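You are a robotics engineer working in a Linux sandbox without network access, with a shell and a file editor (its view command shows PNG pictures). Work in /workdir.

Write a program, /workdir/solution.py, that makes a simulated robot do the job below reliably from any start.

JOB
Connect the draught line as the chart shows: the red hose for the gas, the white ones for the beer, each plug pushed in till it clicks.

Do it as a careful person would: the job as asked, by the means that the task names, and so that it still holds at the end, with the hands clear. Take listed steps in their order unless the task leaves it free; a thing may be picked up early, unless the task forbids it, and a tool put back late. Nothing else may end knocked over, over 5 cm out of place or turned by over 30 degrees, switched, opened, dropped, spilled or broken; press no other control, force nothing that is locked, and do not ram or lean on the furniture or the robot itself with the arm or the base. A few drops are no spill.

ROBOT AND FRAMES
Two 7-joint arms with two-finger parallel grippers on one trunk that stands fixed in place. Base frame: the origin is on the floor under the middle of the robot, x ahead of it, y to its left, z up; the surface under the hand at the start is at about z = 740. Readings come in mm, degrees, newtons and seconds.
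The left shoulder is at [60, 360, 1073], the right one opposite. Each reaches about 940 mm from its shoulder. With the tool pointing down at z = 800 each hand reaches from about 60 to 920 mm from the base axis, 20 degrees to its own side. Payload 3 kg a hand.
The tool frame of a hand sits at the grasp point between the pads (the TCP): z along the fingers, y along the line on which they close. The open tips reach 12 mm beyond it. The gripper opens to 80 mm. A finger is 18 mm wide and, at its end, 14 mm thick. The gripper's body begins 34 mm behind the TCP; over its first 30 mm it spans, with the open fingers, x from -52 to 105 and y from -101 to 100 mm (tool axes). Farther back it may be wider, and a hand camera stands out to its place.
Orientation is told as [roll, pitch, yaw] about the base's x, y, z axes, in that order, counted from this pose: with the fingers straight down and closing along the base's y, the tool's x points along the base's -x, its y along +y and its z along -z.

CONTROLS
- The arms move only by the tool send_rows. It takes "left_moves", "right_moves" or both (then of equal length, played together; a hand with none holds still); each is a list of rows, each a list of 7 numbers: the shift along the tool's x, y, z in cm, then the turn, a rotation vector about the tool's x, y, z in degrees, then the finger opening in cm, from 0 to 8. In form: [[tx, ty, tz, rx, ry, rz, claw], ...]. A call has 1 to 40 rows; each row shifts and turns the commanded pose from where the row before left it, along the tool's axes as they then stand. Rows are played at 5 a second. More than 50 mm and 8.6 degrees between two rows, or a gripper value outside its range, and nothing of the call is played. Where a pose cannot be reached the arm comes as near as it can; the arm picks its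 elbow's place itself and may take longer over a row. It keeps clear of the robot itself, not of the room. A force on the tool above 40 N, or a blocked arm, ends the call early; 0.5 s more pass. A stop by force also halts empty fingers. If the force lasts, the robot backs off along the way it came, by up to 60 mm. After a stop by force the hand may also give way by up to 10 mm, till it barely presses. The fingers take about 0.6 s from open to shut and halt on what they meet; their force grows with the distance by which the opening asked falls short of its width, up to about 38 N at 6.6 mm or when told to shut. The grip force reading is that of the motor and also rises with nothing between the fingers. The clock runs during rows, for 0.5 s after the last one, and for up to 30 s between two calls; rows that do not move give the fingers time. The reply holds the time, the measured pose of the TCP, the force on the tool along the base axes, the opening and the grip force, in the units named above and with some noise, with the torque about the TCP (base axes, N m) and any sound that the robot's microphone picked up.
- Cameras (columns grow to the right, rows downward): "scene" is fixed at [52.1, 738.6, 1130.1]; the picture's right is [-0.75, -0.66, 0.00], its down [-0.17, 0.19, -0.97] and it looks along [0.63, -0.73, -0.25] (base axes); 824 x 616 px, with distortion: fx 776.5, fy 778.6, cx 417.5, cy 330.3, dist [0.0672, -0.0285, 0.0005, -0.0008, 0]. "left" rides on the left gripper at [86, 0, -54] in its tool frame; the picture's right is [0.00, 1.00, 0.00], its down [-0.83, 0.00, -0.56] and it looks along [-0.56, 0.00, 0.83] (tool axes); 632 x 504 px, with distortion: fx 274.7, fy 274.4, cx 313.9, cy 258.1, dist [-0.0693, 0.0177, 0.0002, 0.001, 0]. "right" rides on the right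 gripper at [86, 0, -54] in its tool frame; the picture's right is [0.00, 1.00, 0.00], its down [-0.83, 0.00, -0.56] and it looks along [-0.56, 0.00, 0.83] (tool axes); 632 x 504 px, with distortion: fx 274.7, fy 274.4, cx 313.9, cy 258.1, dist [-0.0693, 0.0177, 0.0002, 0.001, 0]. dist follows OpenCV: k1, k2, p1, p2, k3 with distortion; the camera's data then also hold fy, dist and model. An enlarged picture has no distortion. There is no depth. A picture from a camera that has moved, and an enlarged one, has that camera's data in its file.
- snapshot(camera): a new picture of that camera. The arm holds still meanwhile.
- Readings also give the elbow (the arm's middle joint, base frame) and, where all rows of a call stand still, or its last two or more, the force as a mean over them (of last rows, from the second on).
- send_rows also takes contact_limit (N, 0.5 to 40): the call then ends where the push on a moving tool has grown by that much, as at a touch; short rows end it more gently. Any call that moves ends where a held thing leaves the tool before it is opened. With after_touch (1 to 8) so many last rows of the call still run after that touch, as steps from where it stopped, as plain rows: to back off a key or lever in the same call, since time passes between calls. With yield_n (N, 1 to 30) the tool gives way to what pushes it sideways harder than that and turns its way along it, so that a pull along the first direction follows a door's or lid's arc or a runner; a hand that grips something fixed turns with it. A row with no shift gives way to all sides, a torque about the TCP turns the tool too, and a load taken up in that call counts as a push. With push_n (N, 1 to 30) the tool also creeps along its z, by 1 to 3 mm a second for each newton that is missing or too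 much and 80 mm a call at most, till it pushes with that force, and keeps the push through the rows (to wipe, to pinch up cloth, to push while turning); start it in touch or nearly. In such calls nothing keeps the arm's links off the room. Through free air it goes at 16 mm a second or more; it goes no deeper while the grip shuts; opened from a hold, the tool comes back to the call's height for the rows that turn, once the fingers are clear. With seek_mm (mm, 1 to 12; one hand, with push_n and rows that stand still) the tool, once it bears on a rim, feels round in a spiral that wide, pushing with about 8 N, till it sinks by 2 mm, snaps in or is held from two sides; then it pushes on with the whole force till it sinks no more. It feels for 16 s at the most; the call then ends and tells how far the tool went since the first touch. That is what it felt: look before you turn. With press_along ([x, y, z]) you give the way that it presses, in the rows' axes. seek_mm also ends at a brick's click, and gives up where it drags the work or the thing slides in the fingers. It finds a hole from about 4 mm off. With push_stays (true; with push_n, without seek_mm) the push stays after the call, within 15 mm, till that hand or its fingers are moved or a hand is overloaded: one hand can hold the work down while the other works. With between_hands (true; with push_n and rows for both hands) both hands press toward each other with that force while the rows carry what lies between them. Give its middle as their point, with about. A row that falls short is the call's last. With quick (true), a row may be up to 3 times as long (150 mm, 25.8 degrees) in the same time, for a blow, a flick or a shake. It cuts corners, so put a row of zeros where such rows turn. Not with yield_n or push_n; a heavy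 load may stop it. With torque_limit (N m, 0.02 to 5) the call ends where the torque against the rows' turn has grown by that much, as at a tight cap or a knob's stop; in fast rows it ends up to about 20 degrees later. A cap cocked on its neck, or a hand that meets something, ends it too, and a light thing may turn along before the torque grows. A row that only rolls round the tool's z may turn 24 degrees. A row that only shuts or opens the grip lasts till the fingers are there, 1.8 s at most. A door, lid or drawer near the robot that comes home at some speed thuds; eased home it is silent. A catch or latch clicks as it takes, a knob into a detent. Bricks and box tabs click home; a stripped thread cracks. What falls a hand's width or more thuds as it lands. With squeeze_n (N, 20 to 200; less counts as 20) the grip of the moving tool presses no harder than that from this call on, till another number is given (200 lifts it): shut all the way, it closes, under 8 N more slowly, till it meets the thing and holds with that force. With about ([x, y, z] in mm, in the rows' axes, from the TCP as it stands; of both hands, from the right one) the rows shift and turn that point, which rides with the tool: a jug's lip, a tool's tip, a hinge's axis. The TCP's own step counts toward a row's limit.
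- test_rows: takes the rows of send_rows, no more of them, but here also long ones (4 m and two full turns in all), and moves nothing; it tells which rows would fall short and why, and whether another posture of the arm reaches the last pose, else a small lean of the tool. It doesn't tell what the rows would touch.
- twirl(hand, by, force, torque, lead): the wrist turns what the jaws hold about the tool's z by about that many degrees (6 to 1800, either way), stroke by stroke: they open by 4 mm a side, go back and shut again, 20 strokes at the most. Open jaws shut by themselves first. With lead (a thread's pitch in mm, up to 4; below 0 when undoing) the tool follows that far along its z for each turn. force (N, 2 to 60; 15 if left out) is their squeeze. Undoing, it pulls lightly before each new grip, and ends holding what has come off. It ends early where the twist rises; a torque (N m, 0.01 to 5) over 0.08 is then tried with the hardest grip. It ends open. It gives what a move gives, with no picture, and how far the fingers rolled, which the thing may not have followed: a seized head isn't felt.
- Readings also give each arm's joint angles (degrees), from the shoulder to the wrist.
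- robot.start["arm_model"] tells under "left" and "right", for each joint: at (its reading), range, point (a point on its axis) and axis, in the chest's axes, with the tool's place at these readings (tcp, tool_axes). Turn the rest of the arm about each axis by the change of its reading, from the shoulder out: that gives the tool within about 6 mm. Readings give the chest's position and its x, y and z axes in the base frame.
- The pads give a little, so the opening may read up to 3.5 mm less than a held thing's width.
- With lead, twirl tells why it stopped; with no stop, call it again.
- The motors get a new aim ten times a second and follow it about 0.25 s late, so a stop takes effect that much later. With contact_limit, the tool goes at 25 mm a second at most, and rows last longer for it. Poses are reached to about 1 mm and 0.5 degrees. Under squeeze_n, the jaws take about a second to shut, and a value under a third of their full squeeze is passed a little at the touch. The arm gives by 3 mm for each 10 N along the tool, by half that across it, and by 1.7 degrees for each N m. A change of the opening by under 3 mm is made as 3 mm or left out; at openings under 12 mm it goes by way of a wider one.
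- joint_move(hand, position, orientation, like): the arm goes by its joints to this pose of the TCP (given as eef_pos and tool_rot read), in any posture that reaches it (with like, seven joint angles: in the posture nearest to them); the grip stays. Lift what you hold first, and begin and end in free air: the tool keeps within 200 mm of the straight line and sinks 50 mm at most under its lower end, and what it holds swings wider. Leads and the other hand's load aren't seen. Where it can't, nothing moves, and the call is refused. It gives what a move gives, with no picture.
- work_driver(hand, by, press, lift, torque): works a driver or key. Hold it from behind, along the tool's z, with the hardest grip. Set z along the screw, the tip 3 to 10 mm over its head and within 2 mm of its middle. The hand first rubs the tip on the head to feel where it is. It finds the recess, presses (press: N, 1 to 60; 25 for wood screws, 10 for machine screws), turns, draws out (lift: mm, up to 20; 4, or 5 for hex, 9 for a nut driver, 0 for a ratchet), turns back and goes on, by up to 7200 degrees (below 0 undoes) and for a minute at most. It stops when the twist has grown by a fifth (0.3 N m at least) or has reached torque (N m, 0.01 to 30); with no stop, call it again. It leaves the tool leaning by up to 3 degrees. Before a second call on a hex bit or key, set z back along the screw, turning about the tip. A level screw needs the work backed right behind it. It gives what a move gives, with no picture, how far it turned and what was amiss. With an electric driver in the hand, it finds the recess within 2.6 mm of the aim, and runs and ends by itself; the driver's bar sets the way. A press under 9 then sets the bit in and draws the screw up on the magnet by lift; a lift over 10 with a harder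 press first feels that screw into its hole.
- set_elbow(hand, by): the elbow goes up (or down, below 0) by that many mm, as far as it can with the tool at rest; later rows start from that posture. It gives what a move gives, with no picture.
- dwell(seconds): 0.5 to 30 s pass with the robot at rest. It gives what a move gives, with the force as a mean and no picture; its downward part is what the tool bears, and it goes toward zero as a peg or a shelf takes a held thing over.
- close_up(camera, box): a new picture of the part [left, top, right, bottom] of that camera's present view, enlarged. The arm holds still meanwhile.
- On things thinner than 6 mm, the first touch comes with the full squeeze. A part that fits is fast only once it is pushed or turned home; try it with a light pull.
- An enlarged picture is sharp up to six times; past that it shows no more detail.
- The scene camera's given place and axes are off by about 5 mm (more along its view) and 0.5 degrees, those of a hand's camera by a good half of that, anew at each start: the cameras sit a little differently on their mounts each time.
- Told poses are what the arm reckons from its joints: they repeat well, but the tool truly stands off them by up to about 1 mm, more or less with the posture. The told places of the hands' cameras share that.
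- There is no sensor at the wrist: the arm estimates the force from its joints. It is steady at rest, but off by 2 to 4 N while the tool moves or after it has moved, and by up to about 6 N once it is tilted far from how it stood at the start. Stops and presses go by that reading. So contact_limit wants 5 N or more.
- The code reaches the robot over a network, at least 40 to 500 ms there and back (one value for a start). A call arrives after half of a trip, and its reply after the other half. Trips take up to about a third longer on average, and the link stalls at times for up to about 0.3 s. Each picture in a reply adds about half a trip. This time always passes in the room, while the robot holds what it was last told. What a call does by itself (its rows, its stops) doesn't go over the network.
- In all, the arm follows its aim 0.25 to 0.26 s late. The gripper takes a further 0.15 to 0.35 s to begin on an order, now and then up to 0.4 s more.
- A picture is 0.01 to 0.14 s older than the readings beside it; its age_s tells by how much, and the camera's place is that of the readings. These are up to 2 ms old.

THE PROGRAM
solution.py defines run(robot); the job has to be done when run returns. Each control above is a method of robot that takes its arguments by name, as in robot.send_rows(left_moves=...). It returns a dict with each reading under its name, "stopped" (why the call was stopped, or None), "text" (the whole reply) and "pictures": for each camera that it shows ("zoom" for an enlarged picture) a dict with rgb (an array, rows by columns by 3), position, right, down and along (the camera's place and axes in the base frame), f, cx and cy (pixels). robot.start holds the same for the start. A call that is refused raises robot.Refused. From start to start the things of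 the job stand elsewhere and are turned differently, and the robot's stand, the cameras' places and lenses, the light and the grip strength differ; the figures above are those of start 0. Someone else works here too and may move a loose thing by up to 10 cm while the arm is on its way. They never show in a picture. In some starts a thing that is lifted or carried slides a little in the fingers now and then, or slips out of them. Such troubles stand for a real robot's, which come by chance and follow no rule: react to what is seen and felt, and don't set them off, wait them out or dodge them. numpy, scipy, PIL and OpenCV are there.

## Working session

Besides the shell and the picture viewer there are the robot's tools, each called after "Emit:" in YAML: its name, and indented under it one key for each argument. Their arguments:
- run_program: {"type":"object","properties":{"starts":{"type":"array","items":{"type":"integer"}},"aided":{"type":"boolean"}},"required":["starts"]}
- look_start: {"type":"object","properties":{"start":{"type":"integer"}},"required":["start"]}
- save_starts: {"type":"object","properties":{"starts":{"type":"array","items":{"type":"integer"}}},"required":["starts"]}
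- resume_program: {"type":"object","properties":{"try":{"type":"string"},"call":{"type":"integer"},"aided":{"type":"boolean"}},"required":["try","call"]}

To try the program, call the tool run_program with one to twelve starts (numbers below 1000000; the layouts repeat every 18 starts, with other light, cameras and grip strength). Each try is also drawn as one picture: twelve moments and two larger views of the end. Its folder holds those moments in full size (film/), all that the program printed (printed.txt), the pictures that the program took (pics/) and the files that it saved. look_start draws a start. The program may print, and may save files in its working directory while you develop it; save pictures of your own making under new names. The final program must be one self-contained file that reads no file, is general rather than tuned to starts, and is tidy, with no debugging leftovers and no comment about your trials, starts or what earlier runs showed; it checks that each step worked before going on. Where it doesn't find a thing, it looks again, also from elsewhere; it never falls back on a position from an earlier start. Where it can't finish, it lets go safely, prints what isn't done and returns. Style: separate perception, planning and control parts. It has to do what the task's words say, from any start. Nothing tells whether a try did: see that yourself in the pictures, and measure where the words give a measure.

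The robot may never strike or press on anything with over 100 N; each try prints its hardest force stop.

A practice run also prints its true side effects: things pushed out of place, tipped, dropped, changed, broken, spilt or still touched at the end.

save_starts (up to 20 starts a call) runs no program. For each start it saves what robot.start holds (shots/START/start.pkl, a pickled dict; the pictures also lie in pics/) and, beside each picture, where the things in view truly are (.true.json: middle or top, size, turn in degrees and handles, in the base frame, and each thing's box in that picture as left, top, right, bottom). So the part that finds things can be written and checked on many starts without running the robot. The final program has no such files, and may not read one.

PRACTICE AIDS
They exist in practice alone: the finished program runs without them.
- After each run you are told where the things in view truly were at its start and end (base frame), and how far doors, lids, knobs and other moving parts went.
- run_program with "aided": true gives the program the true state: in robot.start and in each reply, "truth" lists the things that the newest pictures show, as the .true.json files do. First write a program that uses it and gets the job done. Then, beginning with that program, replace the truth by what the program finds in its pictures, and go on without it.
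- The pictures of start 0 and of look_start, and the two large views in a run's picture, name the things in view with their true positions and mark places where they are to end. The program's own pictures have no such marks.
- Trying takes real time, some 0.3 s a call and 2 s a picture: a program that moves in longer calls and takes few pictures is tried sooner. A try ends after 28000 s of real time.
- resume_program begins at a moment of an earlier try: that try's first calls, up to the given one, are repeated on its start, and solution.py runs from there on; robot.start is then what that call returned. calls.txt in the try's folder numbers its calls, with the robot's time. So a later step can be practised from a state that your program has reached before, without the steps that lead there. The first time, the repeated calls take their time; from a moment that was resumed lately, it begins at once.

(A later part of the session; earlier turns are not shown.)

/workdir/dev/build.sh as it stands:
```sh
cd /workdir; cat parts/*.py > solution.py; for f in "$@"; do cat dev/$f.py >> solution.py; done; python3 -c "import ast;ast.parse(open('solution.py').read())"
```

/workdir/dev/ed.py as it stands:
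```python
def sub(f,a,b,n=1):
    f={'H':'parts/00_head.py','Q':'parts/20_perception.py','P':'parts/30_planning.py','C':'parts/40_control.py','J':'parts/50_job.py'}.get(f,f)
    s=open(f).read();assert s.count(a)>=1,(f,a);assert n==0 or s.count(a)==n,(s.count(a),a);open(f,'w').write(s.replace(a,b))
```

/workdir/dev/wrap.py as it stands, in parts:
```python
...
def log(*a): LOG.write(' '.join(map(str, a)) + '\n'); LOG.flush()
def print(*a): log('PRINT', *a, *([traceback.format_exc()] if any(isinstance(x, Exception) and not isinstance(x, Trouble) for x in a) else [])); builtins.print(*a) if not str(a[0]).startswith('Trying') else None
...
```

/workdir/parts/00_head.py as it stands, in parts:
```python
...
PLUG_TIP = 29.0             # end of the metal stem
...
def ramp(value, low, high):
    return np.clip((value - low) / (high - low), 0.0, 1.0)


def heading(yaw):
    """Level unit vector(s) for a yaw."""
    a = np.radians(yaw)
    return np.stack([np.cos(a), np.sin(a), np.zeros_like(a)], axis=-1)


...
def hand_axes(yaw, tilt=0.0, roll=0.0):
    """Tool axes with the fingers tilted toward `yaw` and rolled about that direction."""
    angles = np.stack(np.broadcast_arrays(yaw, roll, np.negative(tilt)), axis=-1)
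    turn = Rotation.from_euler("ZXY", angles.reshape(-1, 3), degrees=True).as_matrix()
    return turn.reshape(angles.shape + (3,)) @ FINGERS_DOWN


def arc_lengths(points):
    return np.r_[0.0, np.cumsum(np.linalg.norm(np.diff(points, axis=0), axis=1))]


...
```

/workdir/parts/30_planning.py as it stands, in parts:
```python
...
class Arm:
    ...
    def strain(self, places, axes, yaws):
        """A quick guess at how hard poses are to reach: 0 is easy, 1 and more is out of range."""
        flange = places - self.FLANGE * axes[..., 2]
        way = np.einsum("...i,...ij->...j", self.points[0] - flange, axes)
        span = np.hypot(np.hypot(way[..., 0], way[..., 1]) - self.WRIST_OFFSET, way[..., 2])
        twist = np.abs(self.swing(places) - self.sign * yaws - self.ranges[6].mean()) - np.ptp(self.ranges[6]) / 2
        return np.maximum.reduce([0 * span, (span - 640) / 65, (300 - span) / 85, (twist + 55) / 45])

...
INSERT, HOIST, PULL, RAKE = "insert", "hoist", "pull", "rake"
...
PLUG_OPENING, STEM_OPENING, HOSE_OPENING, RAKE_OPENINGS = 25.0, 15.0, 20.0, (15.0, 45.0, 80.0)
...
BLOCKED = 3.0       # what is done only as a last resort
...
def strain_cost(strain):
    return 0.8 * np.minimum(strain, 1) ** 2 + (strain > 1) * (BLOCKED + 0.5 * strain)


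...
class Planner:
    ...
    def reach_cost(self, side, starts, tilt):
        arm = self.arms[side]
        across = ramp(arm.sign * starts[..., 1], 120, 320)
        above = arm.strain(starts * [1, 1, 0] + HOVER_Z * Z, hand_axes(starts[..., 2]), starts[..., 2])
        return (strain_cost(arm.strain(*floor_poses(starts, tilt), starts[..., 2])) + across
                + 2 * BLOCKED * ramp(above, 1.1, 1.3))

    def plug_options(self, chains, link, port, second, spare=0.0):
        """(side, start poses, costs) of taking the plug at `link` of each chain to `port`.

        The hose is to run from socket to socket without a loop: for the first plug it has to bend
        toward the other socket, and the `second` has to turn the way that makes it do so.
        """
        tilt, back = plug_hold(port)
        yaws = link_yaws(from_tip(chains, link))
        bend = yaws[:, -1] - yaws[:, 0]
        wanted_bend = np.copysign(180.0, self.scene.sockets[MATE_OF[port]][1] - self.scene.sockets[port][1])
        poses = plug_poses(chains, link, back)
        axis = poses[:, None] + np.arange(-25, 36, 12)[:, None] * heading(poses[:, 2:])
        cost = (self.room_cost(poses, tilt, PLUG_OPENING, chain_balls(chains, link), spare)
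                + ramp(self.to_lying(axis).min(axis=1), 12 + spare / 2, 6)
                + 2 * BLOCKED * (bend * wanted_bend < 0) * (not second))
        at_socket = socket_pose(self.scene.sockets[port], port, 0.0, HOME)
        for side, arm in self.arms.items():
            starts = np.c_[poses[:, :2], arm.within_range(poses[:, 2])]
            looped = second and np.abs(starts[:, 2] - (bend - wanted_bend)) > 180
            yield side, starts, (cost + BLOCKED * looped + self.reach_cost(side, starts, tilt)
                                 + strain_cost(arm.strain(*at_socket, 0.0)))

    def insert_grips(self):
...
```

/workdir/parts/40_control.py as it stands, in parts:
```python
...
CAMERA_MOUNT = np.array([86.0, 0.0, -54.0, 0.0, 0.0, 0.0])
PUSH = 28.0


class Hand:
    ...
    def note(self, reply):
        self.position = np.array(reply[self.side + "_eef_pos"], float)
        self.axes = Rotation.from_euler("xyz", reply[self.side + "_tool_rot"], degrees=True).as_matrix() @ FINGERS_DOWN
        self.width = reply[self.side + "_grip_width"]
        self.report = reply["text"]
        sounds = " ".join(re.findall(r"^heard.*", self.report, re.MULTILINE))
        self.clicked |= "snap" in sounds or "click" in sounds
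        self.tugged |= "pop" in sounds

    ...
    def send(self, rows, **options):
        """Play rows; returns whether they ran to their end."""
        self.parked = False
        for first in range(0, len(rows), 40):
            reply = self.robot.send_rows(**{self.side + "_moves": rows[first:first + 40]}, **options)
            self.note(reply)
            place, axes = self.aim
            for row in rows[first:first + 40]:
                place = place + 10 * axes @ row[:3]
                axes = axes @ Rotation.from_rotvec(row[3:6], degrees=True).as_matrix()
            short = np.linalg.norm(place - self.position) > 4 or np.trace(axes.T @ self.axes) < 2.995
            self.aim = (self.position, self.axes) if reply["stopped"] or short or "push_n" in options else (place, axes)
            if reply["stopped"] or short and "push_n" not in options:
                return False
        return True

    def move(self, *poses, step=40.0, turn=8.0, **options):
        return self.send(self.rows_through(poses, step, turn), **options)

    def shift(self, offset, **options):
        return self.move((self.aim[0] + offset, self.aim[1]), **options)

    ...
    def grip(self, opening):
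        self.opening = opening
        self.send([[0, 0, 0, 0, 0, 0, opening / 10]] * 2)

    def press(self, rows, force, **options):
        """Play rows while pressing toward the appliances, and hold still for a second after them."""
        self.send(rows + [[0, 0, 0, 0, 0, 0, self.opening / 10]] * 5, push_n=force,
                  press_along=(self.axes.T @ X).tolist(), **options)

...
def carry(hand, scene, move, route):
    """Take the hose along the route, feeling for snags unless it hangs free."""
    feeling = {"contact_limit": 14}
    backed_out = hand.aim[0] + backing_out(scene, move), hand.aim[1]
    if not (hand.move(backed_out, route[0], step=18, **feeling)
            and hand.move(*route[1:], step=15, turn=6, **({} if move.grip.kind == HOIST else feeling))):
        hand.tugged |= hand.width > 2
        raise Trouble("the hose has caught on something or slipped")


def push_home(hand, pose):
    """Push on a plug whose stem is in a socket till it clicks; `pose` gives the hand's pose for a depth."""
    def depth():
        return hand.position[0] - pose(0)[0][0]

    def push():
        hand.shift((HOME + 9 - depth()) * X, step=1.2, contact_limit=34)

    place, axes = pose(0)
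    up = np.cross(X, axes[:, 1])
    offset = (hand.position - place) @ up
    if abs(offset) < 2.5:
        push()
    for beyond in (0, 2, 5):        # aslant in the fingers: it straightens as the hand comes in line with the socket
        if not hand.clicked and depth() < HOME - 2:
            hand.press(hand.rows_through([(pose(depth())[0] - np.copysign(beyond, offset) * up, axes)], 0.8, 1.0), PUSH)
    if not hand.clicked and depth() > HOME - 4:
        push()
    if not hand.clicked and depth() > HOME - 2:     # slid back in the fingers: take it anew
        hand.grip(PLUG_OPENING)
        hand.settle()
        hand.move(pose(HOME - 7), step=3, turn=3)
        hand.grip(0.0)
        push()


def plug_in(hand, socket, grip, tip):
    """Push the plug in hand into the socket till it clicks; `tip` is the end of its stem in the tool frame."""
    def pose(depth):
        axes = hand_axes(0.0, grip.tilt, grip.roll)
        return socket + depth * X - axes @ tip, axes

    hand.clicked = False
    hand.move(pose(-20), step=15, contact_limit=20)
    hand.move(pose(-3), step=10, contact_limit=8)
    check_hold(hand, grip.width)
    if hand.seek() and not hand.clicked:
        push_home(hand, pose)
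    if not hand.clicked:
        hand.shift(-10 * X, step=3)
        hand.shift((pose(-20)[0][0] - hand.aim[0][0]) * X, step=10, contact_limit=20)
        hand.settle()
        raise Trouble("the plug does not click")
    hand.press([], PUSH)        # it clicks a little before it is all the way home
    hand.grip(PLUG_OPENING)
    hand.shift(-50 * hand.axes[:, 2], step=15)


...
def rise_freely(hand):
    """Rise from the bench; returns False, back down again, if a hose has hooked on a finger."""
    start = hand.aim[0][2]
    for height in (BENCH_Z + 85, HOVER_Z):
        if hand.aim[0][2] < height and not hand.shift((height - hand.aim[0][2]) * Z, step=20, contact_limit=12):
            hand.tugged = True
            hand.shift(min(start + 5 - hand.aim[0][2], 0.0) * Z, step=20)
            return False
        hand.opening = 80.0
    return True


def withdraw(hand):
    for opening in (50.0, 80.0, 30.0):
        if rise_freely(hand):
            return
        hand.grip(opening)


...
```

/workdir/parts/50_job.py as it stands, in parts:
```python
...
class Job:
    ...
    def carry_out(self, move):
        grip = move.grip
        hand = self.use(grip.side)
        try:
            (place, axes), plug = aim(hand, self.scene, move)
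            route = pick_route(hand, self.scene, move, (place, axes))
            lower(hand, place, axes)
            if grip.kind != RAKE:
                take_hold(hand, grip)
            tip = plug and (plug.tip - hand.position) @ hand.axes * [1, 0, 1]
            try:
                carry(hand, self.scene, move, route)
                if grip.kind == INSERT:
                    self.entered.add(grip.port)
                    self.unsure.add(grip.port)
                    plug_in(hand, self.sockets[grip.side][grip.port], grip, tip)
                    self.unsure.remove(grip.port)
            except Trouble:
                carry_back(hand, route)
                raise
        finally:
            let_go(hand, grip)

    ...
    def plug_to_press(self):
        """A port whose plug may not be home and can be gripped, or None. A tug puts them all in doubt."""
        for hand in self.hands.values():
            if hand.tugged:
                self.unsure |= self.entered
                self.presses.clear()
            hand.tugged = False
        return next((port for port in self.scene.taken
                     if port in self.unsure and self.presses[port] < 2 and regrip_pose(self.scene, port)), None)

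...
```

```bash
cd /workdir; python - <<'E'
import glob,re,numpy as np
D=[]
for f in sorted(glob.glob('runs/062*/log.txt')):
    L=[l for l in open(f).read().split('\n')]
    pat=r'\s+[\d.]+ [lr] \[(.*?)\] \[(.*?)\] F \[(.*?)\] w (\S+)'
    for a,b,c in zip(L,L[1:],L[2:]):
        m=[re.match(pat,x) for x in (a,b,c)]
        if all(m) and float(m[0][3].split(',')[0])<-20 and 23<float(m[1][4])<26:
            p,q=[np.array(x[1].split(),float) for x in m[1:]];t=np.radians(-float(m[1][2].split(',')[1]))
            if q[2]-p[2]>30:D.append(q-p-50*np.array([-np.sin(t),0,np.cos(t)]))
D=np.array(D);print(len(D));print(np.percentile(D,[0,5,50,95,100],axis=0).round(1))
E
grep -h "stopped in" runs/062*/log.txt | sed 's/.*hand): //; s/;.*//; s/at [0-9]* N.*//' | sort | uniq -c
```

```text
103
[[  3.6 -22.9  -7.7]
 [  5.4 -21.9  -7.2]
 [  7.9   0.   -0.5]
 [  9.3   0.8   0.9]
 [  9.8   3.9   8.1]]
     94 it sank and bears again, or is held from two sides
     29 the force on the tool changed by as much as was asked
     10 the force on the tool passed its limit 
      4 the held thing left the tool
```

```bash
cd /workdir; cp -r parts old/parts_v13b; python - <<'E'
exec(open('/workdir/dev/ed.py').read())
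sub('C','''PUSH = 28.0
''','''PUSH = 28.0
GIVE = 8.0      # by so much the arm yields under that push
''')
sub('C','''        self.report = reply["text"]
''','''        self.report = reply["text"]
        self.resisted = "force" in str(reply.get("stopped"))
''')
sub('C','''        hand.tugged |= hand.width > 2
''','''        hand.tugged |= hand.resisted
''')
sub('C','''            hand.tugged = True
''','''            hand.tugged |= hand.resisted
''')
sub('C','''def plug_in(hand, socket, grip, tip):
    """Push the plug in hand into the socket till it clicks; `tip` is the end of its stem in the tool frame."""
    def pose(depth):
        axes = hand_axes(0.0, grip.tilt, grip.roll)
        return socket + depth * X - axes @ tip, axes

    hand.clicked = False
    hand.move(pose(-20), step=15, contact_limit=20)
    hand.move(pose(-3), step=10, contact_limit=8)
''','''def seat_of(hand, grip, plug):
    """How the plug sits in the hand: the end of its stem in the tool frame, and by how much it points too high."""
    tilt = np.degrees(np.arcsin(hand.axes[:, 2] @ heading(plug.yaw)))
    slant = plug.pitch - (tilt - grip.tilt)
    return (plug.tip - hand.position) @ hand.axes * [1, 0, 1], np.clip(slant * ramp(slant, 2.0, 4.0), 0.0, 8.0)


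def leave_plug(hand, **options):
    """Let go of a plug that has been pushed home, and draw the fingers back."""
    hand.grip(PLUG_OPENING)
    place, axes = hand.aim
    hand.move((place - GIVE * X, axes), (place - GIVE * X - 50 * axes[:, 2], axes), step=15, **options)


def plug_in(hand, socket, grip, tip, slant):
    """Push the plug in hand into the socket till it clicks.

    It enters level. If it sits aslant, it then turns in the fingers as the hand takes the tilt that gives it room.
    """
    def pose(depth, tilt=grip.tilt):
        axes = hand_axes(0.0, tilt, grip.roll)
        return socket + (depth - PLUG_TIP - grip.back) * X - axes @ pivot, axes

    level = grip.tilt - slant
    pivot = tip - (PLUG_TIP + grip.back) * X @ hand_axes(0.0, level)
    hand.clicked = False
    hand.move(pose(-20, level), step=15, contact_limit=20)
    hand.move(pose(-3, level), step=10, contact_limit=8)
''')
sub('C','''    hand.press([], PUSH)        # it clicks a little before it is all the way home
    hand.grip(PLUG_OPENING)
    hand.shift(-50 * hand.axes[:, 2], step=15)
''','''    hand.press([], PUSH)        # it clicks a little before it is all the way home
    leave_plug(hand)
''')
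sub('C','''        hand.grip(PLUG_OPENING)
        hand.shift(-50 * hand.axes[:, 2], step=15, contact_limit=12)
        withdraw(hand)
''','''        leave_plug(hand, contact_limit=12)
        withdraw(hand)
''')
sub('J','''            tip = plug and (plug.tip - hand.position) @ hand.axes * [1, 0, 1]
''','''            seat = seat_of(hand, grip, plug) if grip.kind == INSERT else None
''')
sub('J','''grip, tip)
''','''grip, *seat)
''')
sub('J','''                self.unsure |= self.entered
                self.presses.clear()
''','''                self.unsure |= self.entered
''')
sub('J','''self.presses[port] < 2 and''','''self.presses[port] < 3 and''')
sub('P','''            yield side, starts, (cost + BLOCKED * looped + self.reach_cost(side, starts, tilt)
                                 + strain_cost(arm.strain(*at_socket, 0.0)))
''','''            wound = 0.0 if second else ramp(np.abs(starts[:, 2]), 110, 160)
            yield side, starts, (cost + BLOCKED * (looped + 2 * wound) + self.reach_cost(side, starts, tilt)
                                 + strain_cost(arm.strain(*at_socket, 0.0)))
''')
sub('P','''        The hose is to run from socket to socket without a loop: for the first plug it has to bend
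        toward the other socket, and the `second` has to turn the way that makes it do so.
''','''        The hose is to run from socket to socket without a loop: for the first plug it has to bend toward
        the other socket and not be turned far, and the `second` has to turn the way that makes it bend so.
''')
E
grep -n "def push_home" -A28 parts/40_control.py | head -5; python dev/mkres.py 062_start181:9 062_start181:11 062_start181:16 062_start181:17 062_start178:13; cat >> dev/res.py <<'E'
MOST_MOVES = 2
E
sh dev/build.sh wrap res
```

```text
268:def push_home(hand, pose):
269-    """Push on a plug whose stem is in a socket till it clicks; `pose` gives the hand's pose for a depth."""
270-    def depth():
271-        return hand.position[0] - pose(0)[0][0]
272-
062_start181:9 207
062_start181:11 266
062_start181:16 369
062_start181:17 400
062_start178:13 308
```

Emit:
resume_program:
  try: "062_start181"
  call: 207

```text
start 181: the program ran to its end; ended at 702 s after 57 calls; force stops 0; side effects: none; picture: runs/067_start181/film.png
truly, at the start (base frame, mm): red hose middle [579.0, 228.0, 744.0]; hose plug middle [540.0, 99.0, 748.0], turned -2.0 degrees; hose plug middle [596.0, 94.0, 748.0], turned -1.0 degrees; white hose middle [449.0, 239.0, 744.0]; hose plug middle [424.0, 115.0, 748.0], turned -8.0 degrees; hose plug middle [480.0, 107.0, 748.0], turned -6.0 degrees; white hose middle [588.0, -121.0, 744.0]; hose plug middle [514.0, -18.0, 748.0], turned 40.0 degrees; hose plug middle [560.0, 14.0, 748.0], turned 43.0 degrees; white hose middle [382.0, -263.0, 744.0]; hose plug middle [429.0, -137.0, 748.0], turned -30.0 degrees; hose plug middle [476.0, -167.0, 748.0], turned -29.0 degrees; stubby bottle middle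 [597.0, 357.0, 824.0], turned -15.0 degrees; stubby bottle middle [683.0, 357.0, 824.0], turned -65.0 degrees; stubby bottle middle [597.0, 443.0, 824.0], turned -40.0 degrees; notched divider middle [465.0, 345.0, 780.0], turned 0.0 degrees
truly, at the end (base frame, mm): red hose middle [500.0, 203.0, 775.0]; hose plug middle [629.0, 149.0, 792.0], turned -90.0 degrees; hose plug middle [629.0, 250.0, 792.0], turned -89.0 degrees; white hose middle [449.0, 239.0, 744.0]; hose plug middle [424.0, 115.0, 748.0], turned 29.0 degrees; hose plug middle [480.0, 107.0, 748.0], turned -15.0 degrees; white hose middle [516.0, -185.0, 777.0]; hose plug middle [629.0, -77.0, 792.0], turned -81.0 degrees; hose plug middle [629.0, -320.0, 792.0], turned 91.0 degrees; white hose middle [449.0, 78.0, 749.0]; hose plug middle [572.0, 12.0, 749.0], turned 65.0 degrees; hose plug middle [520.0, -32.0, 749.0], turned 47.0 degrees; thumb nut middle [412.0, 485.0, 747.0], turned -90.0 degrees; thumb nut middle [412.0, 430.0, 747.0], turned -90.0 degrees; notched divider middle [465.0, 345.0, 780.0], turned 0.0 degrees; locking peg middle [467.0, 446.0, 749.0], turned -90.0 degrees
Not done: KEG BEER to FILTER IN
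Not done: FILTER OUT to COOLER IN
Not done: COOLER OUT to TAP IN
II presses 0 cpu 7
```

Emit:
resume_program:
  try: "062_start181"
  call: 400

```text
start 181: the program ran to its end; ended at 1248 s after 57 calls; force stops 3, the hardest at 45 N; side effects: none; picture: runs/068_start181/film.png
truly, at the start (base frame, mm): red hose middle [579.0, 228.0, 744.0]; hose plug middle [540.0, 99.0, 748.0], turned -2.0 degrees; hose plug middle [596.0, 94.0, 748.0], turned -1.0 degrees; white hose middle [449.0, 239.0, 744.0]; hose plug middle [424.0, 115.0, 748.0], turned -8.0 degrees; hose plug middle [480.0, 107.0, 748.0], turned -6.0 degrees; white hose middle [588.0, -121.0, 744.0]; hose plug middle [514.0, -18.0, 748.0], turned 40.0 degrees; hose plug middle [560.0, 14.0, 748.0], turned 43.0 degrees; white hose middle [382.0, -263.0, 744.0]; hose plug middle [429.0, -137.0, 748.0], turned -30.0 degrees; hose plug middle [476.0, -167.0, 748.0], turned -29.0 degrees; stubby bottle middle [597.0, 357.0, 824.0], turned -15.0 degrees; stubby bottle middle [683.0, 357.0, 824.0], turned -65.0 degrees; stubby bottle middle [597.0, 443.0, 824.0], turned -40.0 degrees; notched divider middle [465.0, 345.0, 780.0], turned 0.0 degrees
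truly, at the end (base frame, mm): red hose middle [500.0, 203.0, 775.0]; hose plug middle [629.0, 149.0, 792.0], turned -90.0 degrees; hose plug middle [629.0, 250.0, 792.0], turned -89.0 degrees; white hose middle [449.0, 239.0, 744.0]; hose plug middle [424.0, 115.0, 748.0], turned 6.0 degrees; hose plug middle [480.0, 107.0, 748.0], turned 1.0 degrees; white hose middle [516.0, -185.0, 775.0]; hose plug middle [629.0, -77.0, 792.0], turned -85.0 degrees; hose plug middle [629.0, -320.0, 792.0], turned 84.0 degrees; white hose middle [449.0, 78.0, 749.0]; hose plug middle [571.0, 11.0, 749.0], turned 68.0 degrees; hose plug middle [520.0, -32.0, 749.0], turned 47.0 degrees; thumb nut middle [412.0, 485.0, 747.0], turned -90.0 degrees; thumb nut middle [412.0, 430.0, 747.0], turned -90.0 degrees; notched divider middle [465.0, 345.0, 780.0], turned 0.0 degrees; locking peg middle [467.0, 446.0, 749.0], turned -90.0 degrees
Not done: KEG BEER to FILTER IN
Not done: FILTER OUT to COOLER IN
Not done: COOLER OUT to TAP IN
II presses 0 cpu 7
```

```bash
cd /workdir; for r in 067 068; do awk '/^MOVE/{c++} c==1' runs/${r}_start181/log.txt | grep -v SCENE | cut -c1-215 | sed 's/stops so far.*at 4[0-9] N//' | sed -n '1p;8,30p'; done
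```

```text
MOVE insert white left COOLER OUT link 0 [ 553.9 -121.7   13.5] cost 6.34 0.01 [556.  -76.4   0. ]
   590.8 l [ 556.  -119.5  811.5] [0.0, -29.7, 14.9] F [-0.4, -0.6, -0.7] w 25.0 J [66, 44, -21, 102, -28, 26, 91]
   FIT [ 566.2 -117.4  752.5] 14.2 pitch 11.8 from [ 568.9 -116.1  748.3] 15.0 q 0.93
   TEST 22 True
   593.4 l [ 553.1 -121.   808.9] [0.0, -34.0, 14.4] F [0.6, -1.3, -0.8] w 25.0 J [71, 45, -26, 103, -32, 24, 96]
   596.1 l [ 553.1 -120.6  758.1] [0.0, -34.0, 14.5] F [0.5, -0.1, -0.3] w 25.0 J [70, 52, -26, 100, -31, 21, 99]
   597.6 l [ 553.1 -120.7  758.3] [0.0, -34.0, 14.4] F [0.4, -0.2, -0.2] w 16.4 J [70, 52, -26, 100, -31, 21, 99]
   600.9 l [ 553.9 -121.7  815.8] [0.1, -30.1, 13.8] F [0.1, -0.5, -0.9] w 16.4 J [67, 43, -22, 102, -29, 25, 91]
   605.3 l [555.8 -76.3 816.5] [-0.1, -29.9, 0.2] F [0.7, -0.2, -1.0] w 16.4 J [63, 38, -23, 113, -36, 11, 82]
   607.1 l [578.8 -75.4 801.2] [-0.3, -22.2, 0.1] F [-1.9, 0.0, -0.9] w 16.4 J [49, 40, -10, 107, -27, 17, 68]
   608.5 l [595.9 -75.8 800.8] [-0.3, -22.2, 0.1] F [-1.7, -0.1, -0.5] w 16.4 J [47, 42, -9, 104, -26, 18, 66]
   614.4 l [610.6 -76.2 799.9] [-0.8, -24.5, 0.4] F [-2.7, 1.4, 2.4] w 16.0 J [48, 44, -11, 102, -27, 16, 67] the left tool went since the first touch: [6.0, 0.0, -0.7] stopped in row 5 (left hand): it sank and bear
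   617.4 l [611.2 -76.7 799.7] [-0.6, -25.0, 0.3] F [-3.3, 0.7, -0.1] w 16.0 J [49, 44, -12, 102, -28, 16, 68] stopped in row 10 (left hand): the force on the tool changed by as much as was asked; the commanded pose
   620.3 l [611.4 -76.8 799.2] [0.2, -28.4, -0.1] F [-29.2, 6.4, 0.9] w 16.0 J [54, 45, -17, 103, -30, 14, 72]
   623.0 l [616.6 -76.4 800.7] [0.1, -29.9, -0.2] F [-26.5, 3.2, -4.4] w 15.8 J [55, 45, -19, 102, -31, 12, 74] heard: snap
   624.8 l [616.6 -76.4 800.7] [0.1, -30.0, -0.2] F [-26.5, 3.2, -4.4] w 15.8 J [55, 45, -19, 102, -31, 12, 74]
   627.1 l [616.5 -76.4 800.8] [0.0, -30.0, -0.1] F [-0.2, -0.1, -1.2] w 24.8 J [55, 45, -19, 103, -31, 12, 74]
   628.8 l [593.4 -74.2 847.1] [-0.5, -30.9, 0.1] F [0.4, -1.6, -0.7] w 24.8 J [59, 37, -22, 109, -33, 13, 75]
   635.2 l [593.5 -74.7 989.9] [-0.5, -30.9, 0.1] F [1.1, -1.6, 1.2] w 79.8 J [57, 21, -18, 110, -29, 27, 65]
   637.2 l [ 502.8  -36.1 1091.2] [0.1, 7.9, 0.0] F [-1.6, 1.0, -2.1] w 79.8 J [41, 10, -1, 100, 5, 75, 38]
MOVE insert white right COOLER OUT link 21 [ 491.5 -154.4  -24. ] cost 6.47 0.00 [556.  -76.4   0. ]
   FIT [ 503.7 -159.   751.5] -23.4 pitch 12.6 from [ 505.8 -159.6  748.3] -22.8 q 0.88
   TEST 22 True
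   1136.1 r [ 490.7 -154.3  807.7] [0.1, -33.9, -23.3] F [-2.0, 1.4, 0.2] w 25.2 J [90, 39, -62, 144, -56, -5, 119] 
   1138.9 r [ 491.1 -154.2  757.7] [0.1, -33.7, -23.4] F [-1.1, 2.5, 2.1] w 25.2 J [88, 51, -57, 142, -48, -12, 119] 
   1140.4 r [ 491.2 -154.6  757.4] [0.0, -33.8, -23.4] F [1.6, 3.3, 4.3] w 16.4 J [88, 51, -57, 142, -47, -12, 119] 
   1143.7 r [ 490.7 -154.7  816.1] [0.0, -29.9, -23.8] F [-1.3, 2.8, -0.4] w 16.4 J [87, 32, -58, 147, -38, -2, 99] 
   1154.2 r [556.  -77.2 816. ] [0.0, -30.1, -0.2] F [0.7, 1.4, 0.1] w 16.4 J [69, 35, -41, 134, -29, -8, 68] 
   1156.3 r [579.6 -77.4 799.7] [0.1, -22.2, -0.1] F [-0.5, 0.9, 0.4] w 16.4 J [46, 32, -19, 127, -28, 2, 59] 
   1157.7 r [596.7 -76.9 799.6] [0.1, -22.2, -0.1] F [0.1, 0.9, -0.4] w 16.4 J [42, 33, -16, 124, -27, 3, 57] 
   1162.2 r [609.8 -76.7 799.2] [0.4, -24.1, -0.3] F [-2.8, 1.0, 2.0] w 16.2 J [44, 35, -19, 123, -27, 1, 58] the right tool went since the first touch: [6.0, 0.0, -0.7]  stopped 
   1165.2 r [610.3 -76.7 798.5] [0.1, -24.9, 0.0] F [0.3, 0.1, 1.1] w 16.0 J [45, 36, -20, 123, -27, 1, 58]  stopped in row 12 (right hand): the force on the tool passed its limit
   1168.1 r [610.6 -76.4 798.1] [-0.4, -28.9, 0.2] F [-27.4, -4.8, 4.8] w 16.0 J [54, 39, -29, 124, -28, -4, 63] 
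   1170.8 r [616.2 -76.7 799.3] [-0.4, -30.0, 0.4] F [-25.2, -3.5, -0.4] w 16.0 J [55, 39, -30, 123, -27, -5, 63] heard: snap 
   1172.5 r [616.3 -76.7 799.4] [-0.3, -30.0, 0.4] F [-28.1, -2.7, -1.0] w 16.0 J [55, 39, -30, 123, -27, -5, 63] 
   1174.9 r [616.2 -76.7 799.4] [-0.3, -30.0, 0.4] F [0.6, 0.8, 1.1] w 25.0 J [55, 39, -31, 123, -27, -5, 63] 
   1176.7 r [594.2 -76.7 845.6] [0.6, -31.0, -0.5] F [-0.3, -0.1, 0.3] w 25.0 J [63, 32, -37, 130, -27, -3, 63] 
   1183.2 r [593.6 -76.4 990.5] [0.5, -31.0, -0.5] F [-0.7, 1.2, -0.4] w 80.0 J [66, 9, -39, 131, -30, 16, 57] 
   1185.5 r [ 501.3  -33.1 1091.2] [0.0, 7.8, -0.2] F [-0.3, 0.4, -2.0] w 80.0 J [36, 3, -1, 110, 4, 72, 33] 
```

```bash
cd /workdir; python - <<'E'
exec(open('/workdir/dev/ed.py').read())
sub('C','''    if abs(offset) < 2.5:
        push()
''','''    if abs(offset) < 2.5 and angle_between(axes, hand.axes) < 3.5:
        push()
''')
sub('C','''np.trace(axes.T @ self.axes) < 2.995''','''angle_between(axes, self.axes) > 4''')
sub('H','''def arc_lengths(points):''','''def angle_between(axes, other):
    return np.degrees(Rotation.from_matrix(axes.T @ other).magnitude())


def arc_lengths(points):''')
E
python dev/mkres.py 062_start178:16; cat >> dev/res.py <<'E'
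MOST_MOVES = 7
_i2 = Job.__init__
def i2(self, robot):
    _i2(self, robot); self.unsure = set(self.entered)
Job.__init__ = i2
E
sh dev/build.sh wrap res
```

```text
062_start178:16 367
```

Emit:
resume_program:
  try: "062_start178"
  call: 367

```text
start 178: the program ran to its end; ended at 1061 s after 83 calls; force stops 0; side effects: none; picture: runs/069_start178/film.png
truly, at the start (base frame, mm): red hose middle [754.0, 225.0, 744.0]; hose plug middle [701.0, 113.0, 748.0], turned -24.0 degrees; hose plug middle [750.0, 87.0, 748.0], turned -17.0 degrees; white hose middle [607.0, 156.0, 744.0]; hose plug middle [565.0, 28.0, 748.0], turned -3.0 degrees; hose plug middle [621.0, 22.0, 748.0], turned -2.0 degrees; white hose middle [744.0, -126.0, 744.0]; hose plug middle [690.0, -6.0, 748.0], turned 23.0 degrees; hose plug middle [743.0, 10.0, 748.0], turned 24.0 degrees; white hose middle [565.0, -197.0, 744.0]; hose plug middle [577.0, -64.0, 748.0], turned -13.0 degrees; hose plug middle [631.0, -81.0, 748.0], turned -14.0 degrees; notched divider middle [615.0, 395.0, 780.0], turned 0.0 degrees; thumb nut middle [562.0, 480.0, 747.0], turned -90.0 degrees; stubby bottle middle [747.0, 407.0, 824.0], turned -15.0 degrees; locking peg middle [617.0, 496.0, 749.0], turned -90.0 degrees
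truly, at the end (base frame, mm): red hose middle [655.0, 229.0, 769.0]; hose plug middle [779.0, 199.0, 792.0], turned -91.0 degrees; hose plug middle [779.0, 300.0, 792.0], turned -89.0 degrees; white hose middle [708.0, 171.0, 763.0]; hose plug middle [563.0, 169.0, 749.0], turned 93.0 degrees; hose plug middle [779.0, 151.0, 792.0], turned -101.0 degrees; white hose middle [664.0, -144.0, 772.0]; hose plug middle [779.0, -27.0, 792.0], turned -45.0 degrees; hose plug middle [779.0, -270.0, 792.0], turned -53.0 degrees; white hose middle [660.0, -68.0, 768.0]; hose plug middle [779.0, 37.0, 792.0], turned 3.0 degrees; hose plug middle [779.0, -174.0, 792.0], turned -45.0 degrees; thumb nut middle [562.0, 480.0, 747.0], turned -90.0 degrees; thumb nut middle [562.0, 535.0, 747.0], turned -90.0 degrees; notched divider middle [615.0, 395.0, 780.0], turned 0.0 degrees
Connected, but a plug may not be all the way home: CO2 OUT to KEG GAS
Not done: KEG BEER to FILTER IN
 presses 6 cpu 17
```

```bash
cd /workdir; awk '/PRESS TAP/{c++} c==1{print; n++} n>13{exit}' runs/069_start178/log.txt | cut -c1-170; grep -c "stopped in" runs/069_start178/log.txt;  grep "PRESS\|PRINT" runs/069_start178/log.txt; sh dev/build.sh wrap; cp -r parts old/parts_v14
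```

```text
PRESS TAP IN
   1025.3 l [ 350.1  480.4 1119.6] [-0.2, 0.0, 0.0] F [1.5, 0.9, 0.4] w 79.7 J [-22, -45, 0, 151, 0, 73, -22]
   1028.1 r [ 746.3 -269.9  990.1] [-0.1, -24.9, 0.0] F [3.0, -2.5, 0.1] w 80.0 J [7, 20, 0, 112, -8, 23, 14]
   1029.8 r [ 746.  -269.7  874.9] [0.0, -25.0, -0.1] F [1.8, -1.1, 0.2] w 25.0 J [9, 32, -2, 112, -9, 10, 17]
   1033.5 r [ 767.1 -269.9  800.2] [0.0, -25.0, -0.1] F [1.3, -0.5, 0.7] w 25.0 J [9, 44, -3, 104, -9, 6, 17]
   1034.9 r [ 767.1 -270.   800.1] [0.1, -25.0, -0.1] F [1.2, -0.5, 0.6] w 15.7 J [9, 44, -3, 104, -9, 6, 17]
   1037.8 r [ 767.4 -270.1  799.7] [0.1, -24.6, -0.1] F [-3.2, -1.2, 1.1] w 15.7 J [9, 44, -2, 104, -9, 6, 17] stopped in row 11 (right hand): the force on the tool chang
   1039.3 r [ 767.5 -270.   799.8] [-0.3, -24.3, 0.0] F [-27.1, -2.8, 7.2] w 15.7 J [9, 44, -3, 104, -9, 7, 17]
   1041.5 r [ 767.4 -270.1  799.9] [-0.3, -24.3, 0.0] F [1.4, -0.6, 0.4] w 25.0 J [9, 44, -3, 104, -9, 7, 17]
   1044.4 r [ 747.4 -270.1  845.1] [0.0, -24.9, -0.1] F [1.6, -1.2, -0.6] w 25.0 J [10, 36, -3, 111, -9, 7, 17]
   1050.8 r [ 747.5 -270.1  989.8] [0.0, -25.0, -0.1] F [2.4, -1.2, -1.1] w 79.7 J [8, 20, 0, 111, -7, 23, 13]
   1053.8 r [ 656.2   13.3 1093. ] [0.2, 7.8, 0.1] F [1.1, -1.3, 0.0] w 79.7 J [28, 34, 2, 64, 2, 87, 31]
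SCENE ('CO2 OUT', 'COOLER IN', 'COOLER OUT', 'FILTER OUT', 'KEG BEER', 'KEG GAS', 'TAP IN') [('r', ['CO2 OUT', 'KEG GAS'], 439, 50, True, []), ('w', ['COOLER IN', 'FILTER
PRINT Trying anew: no way to go on is in sight
6
PRESS COOLER IN
PRESS COOLER OUT
PRESS FILTER OUT
PRESS KEG BEER
PRESS KEG GAS
PRESS TAP IN
PRINT Trying anew: no way to go on is in sight
PRINT Connected, but a plug may not be all the way home: CO2 OUT to KEG GAS
PRINT Not done: KEG BEER to FILTER IN
```

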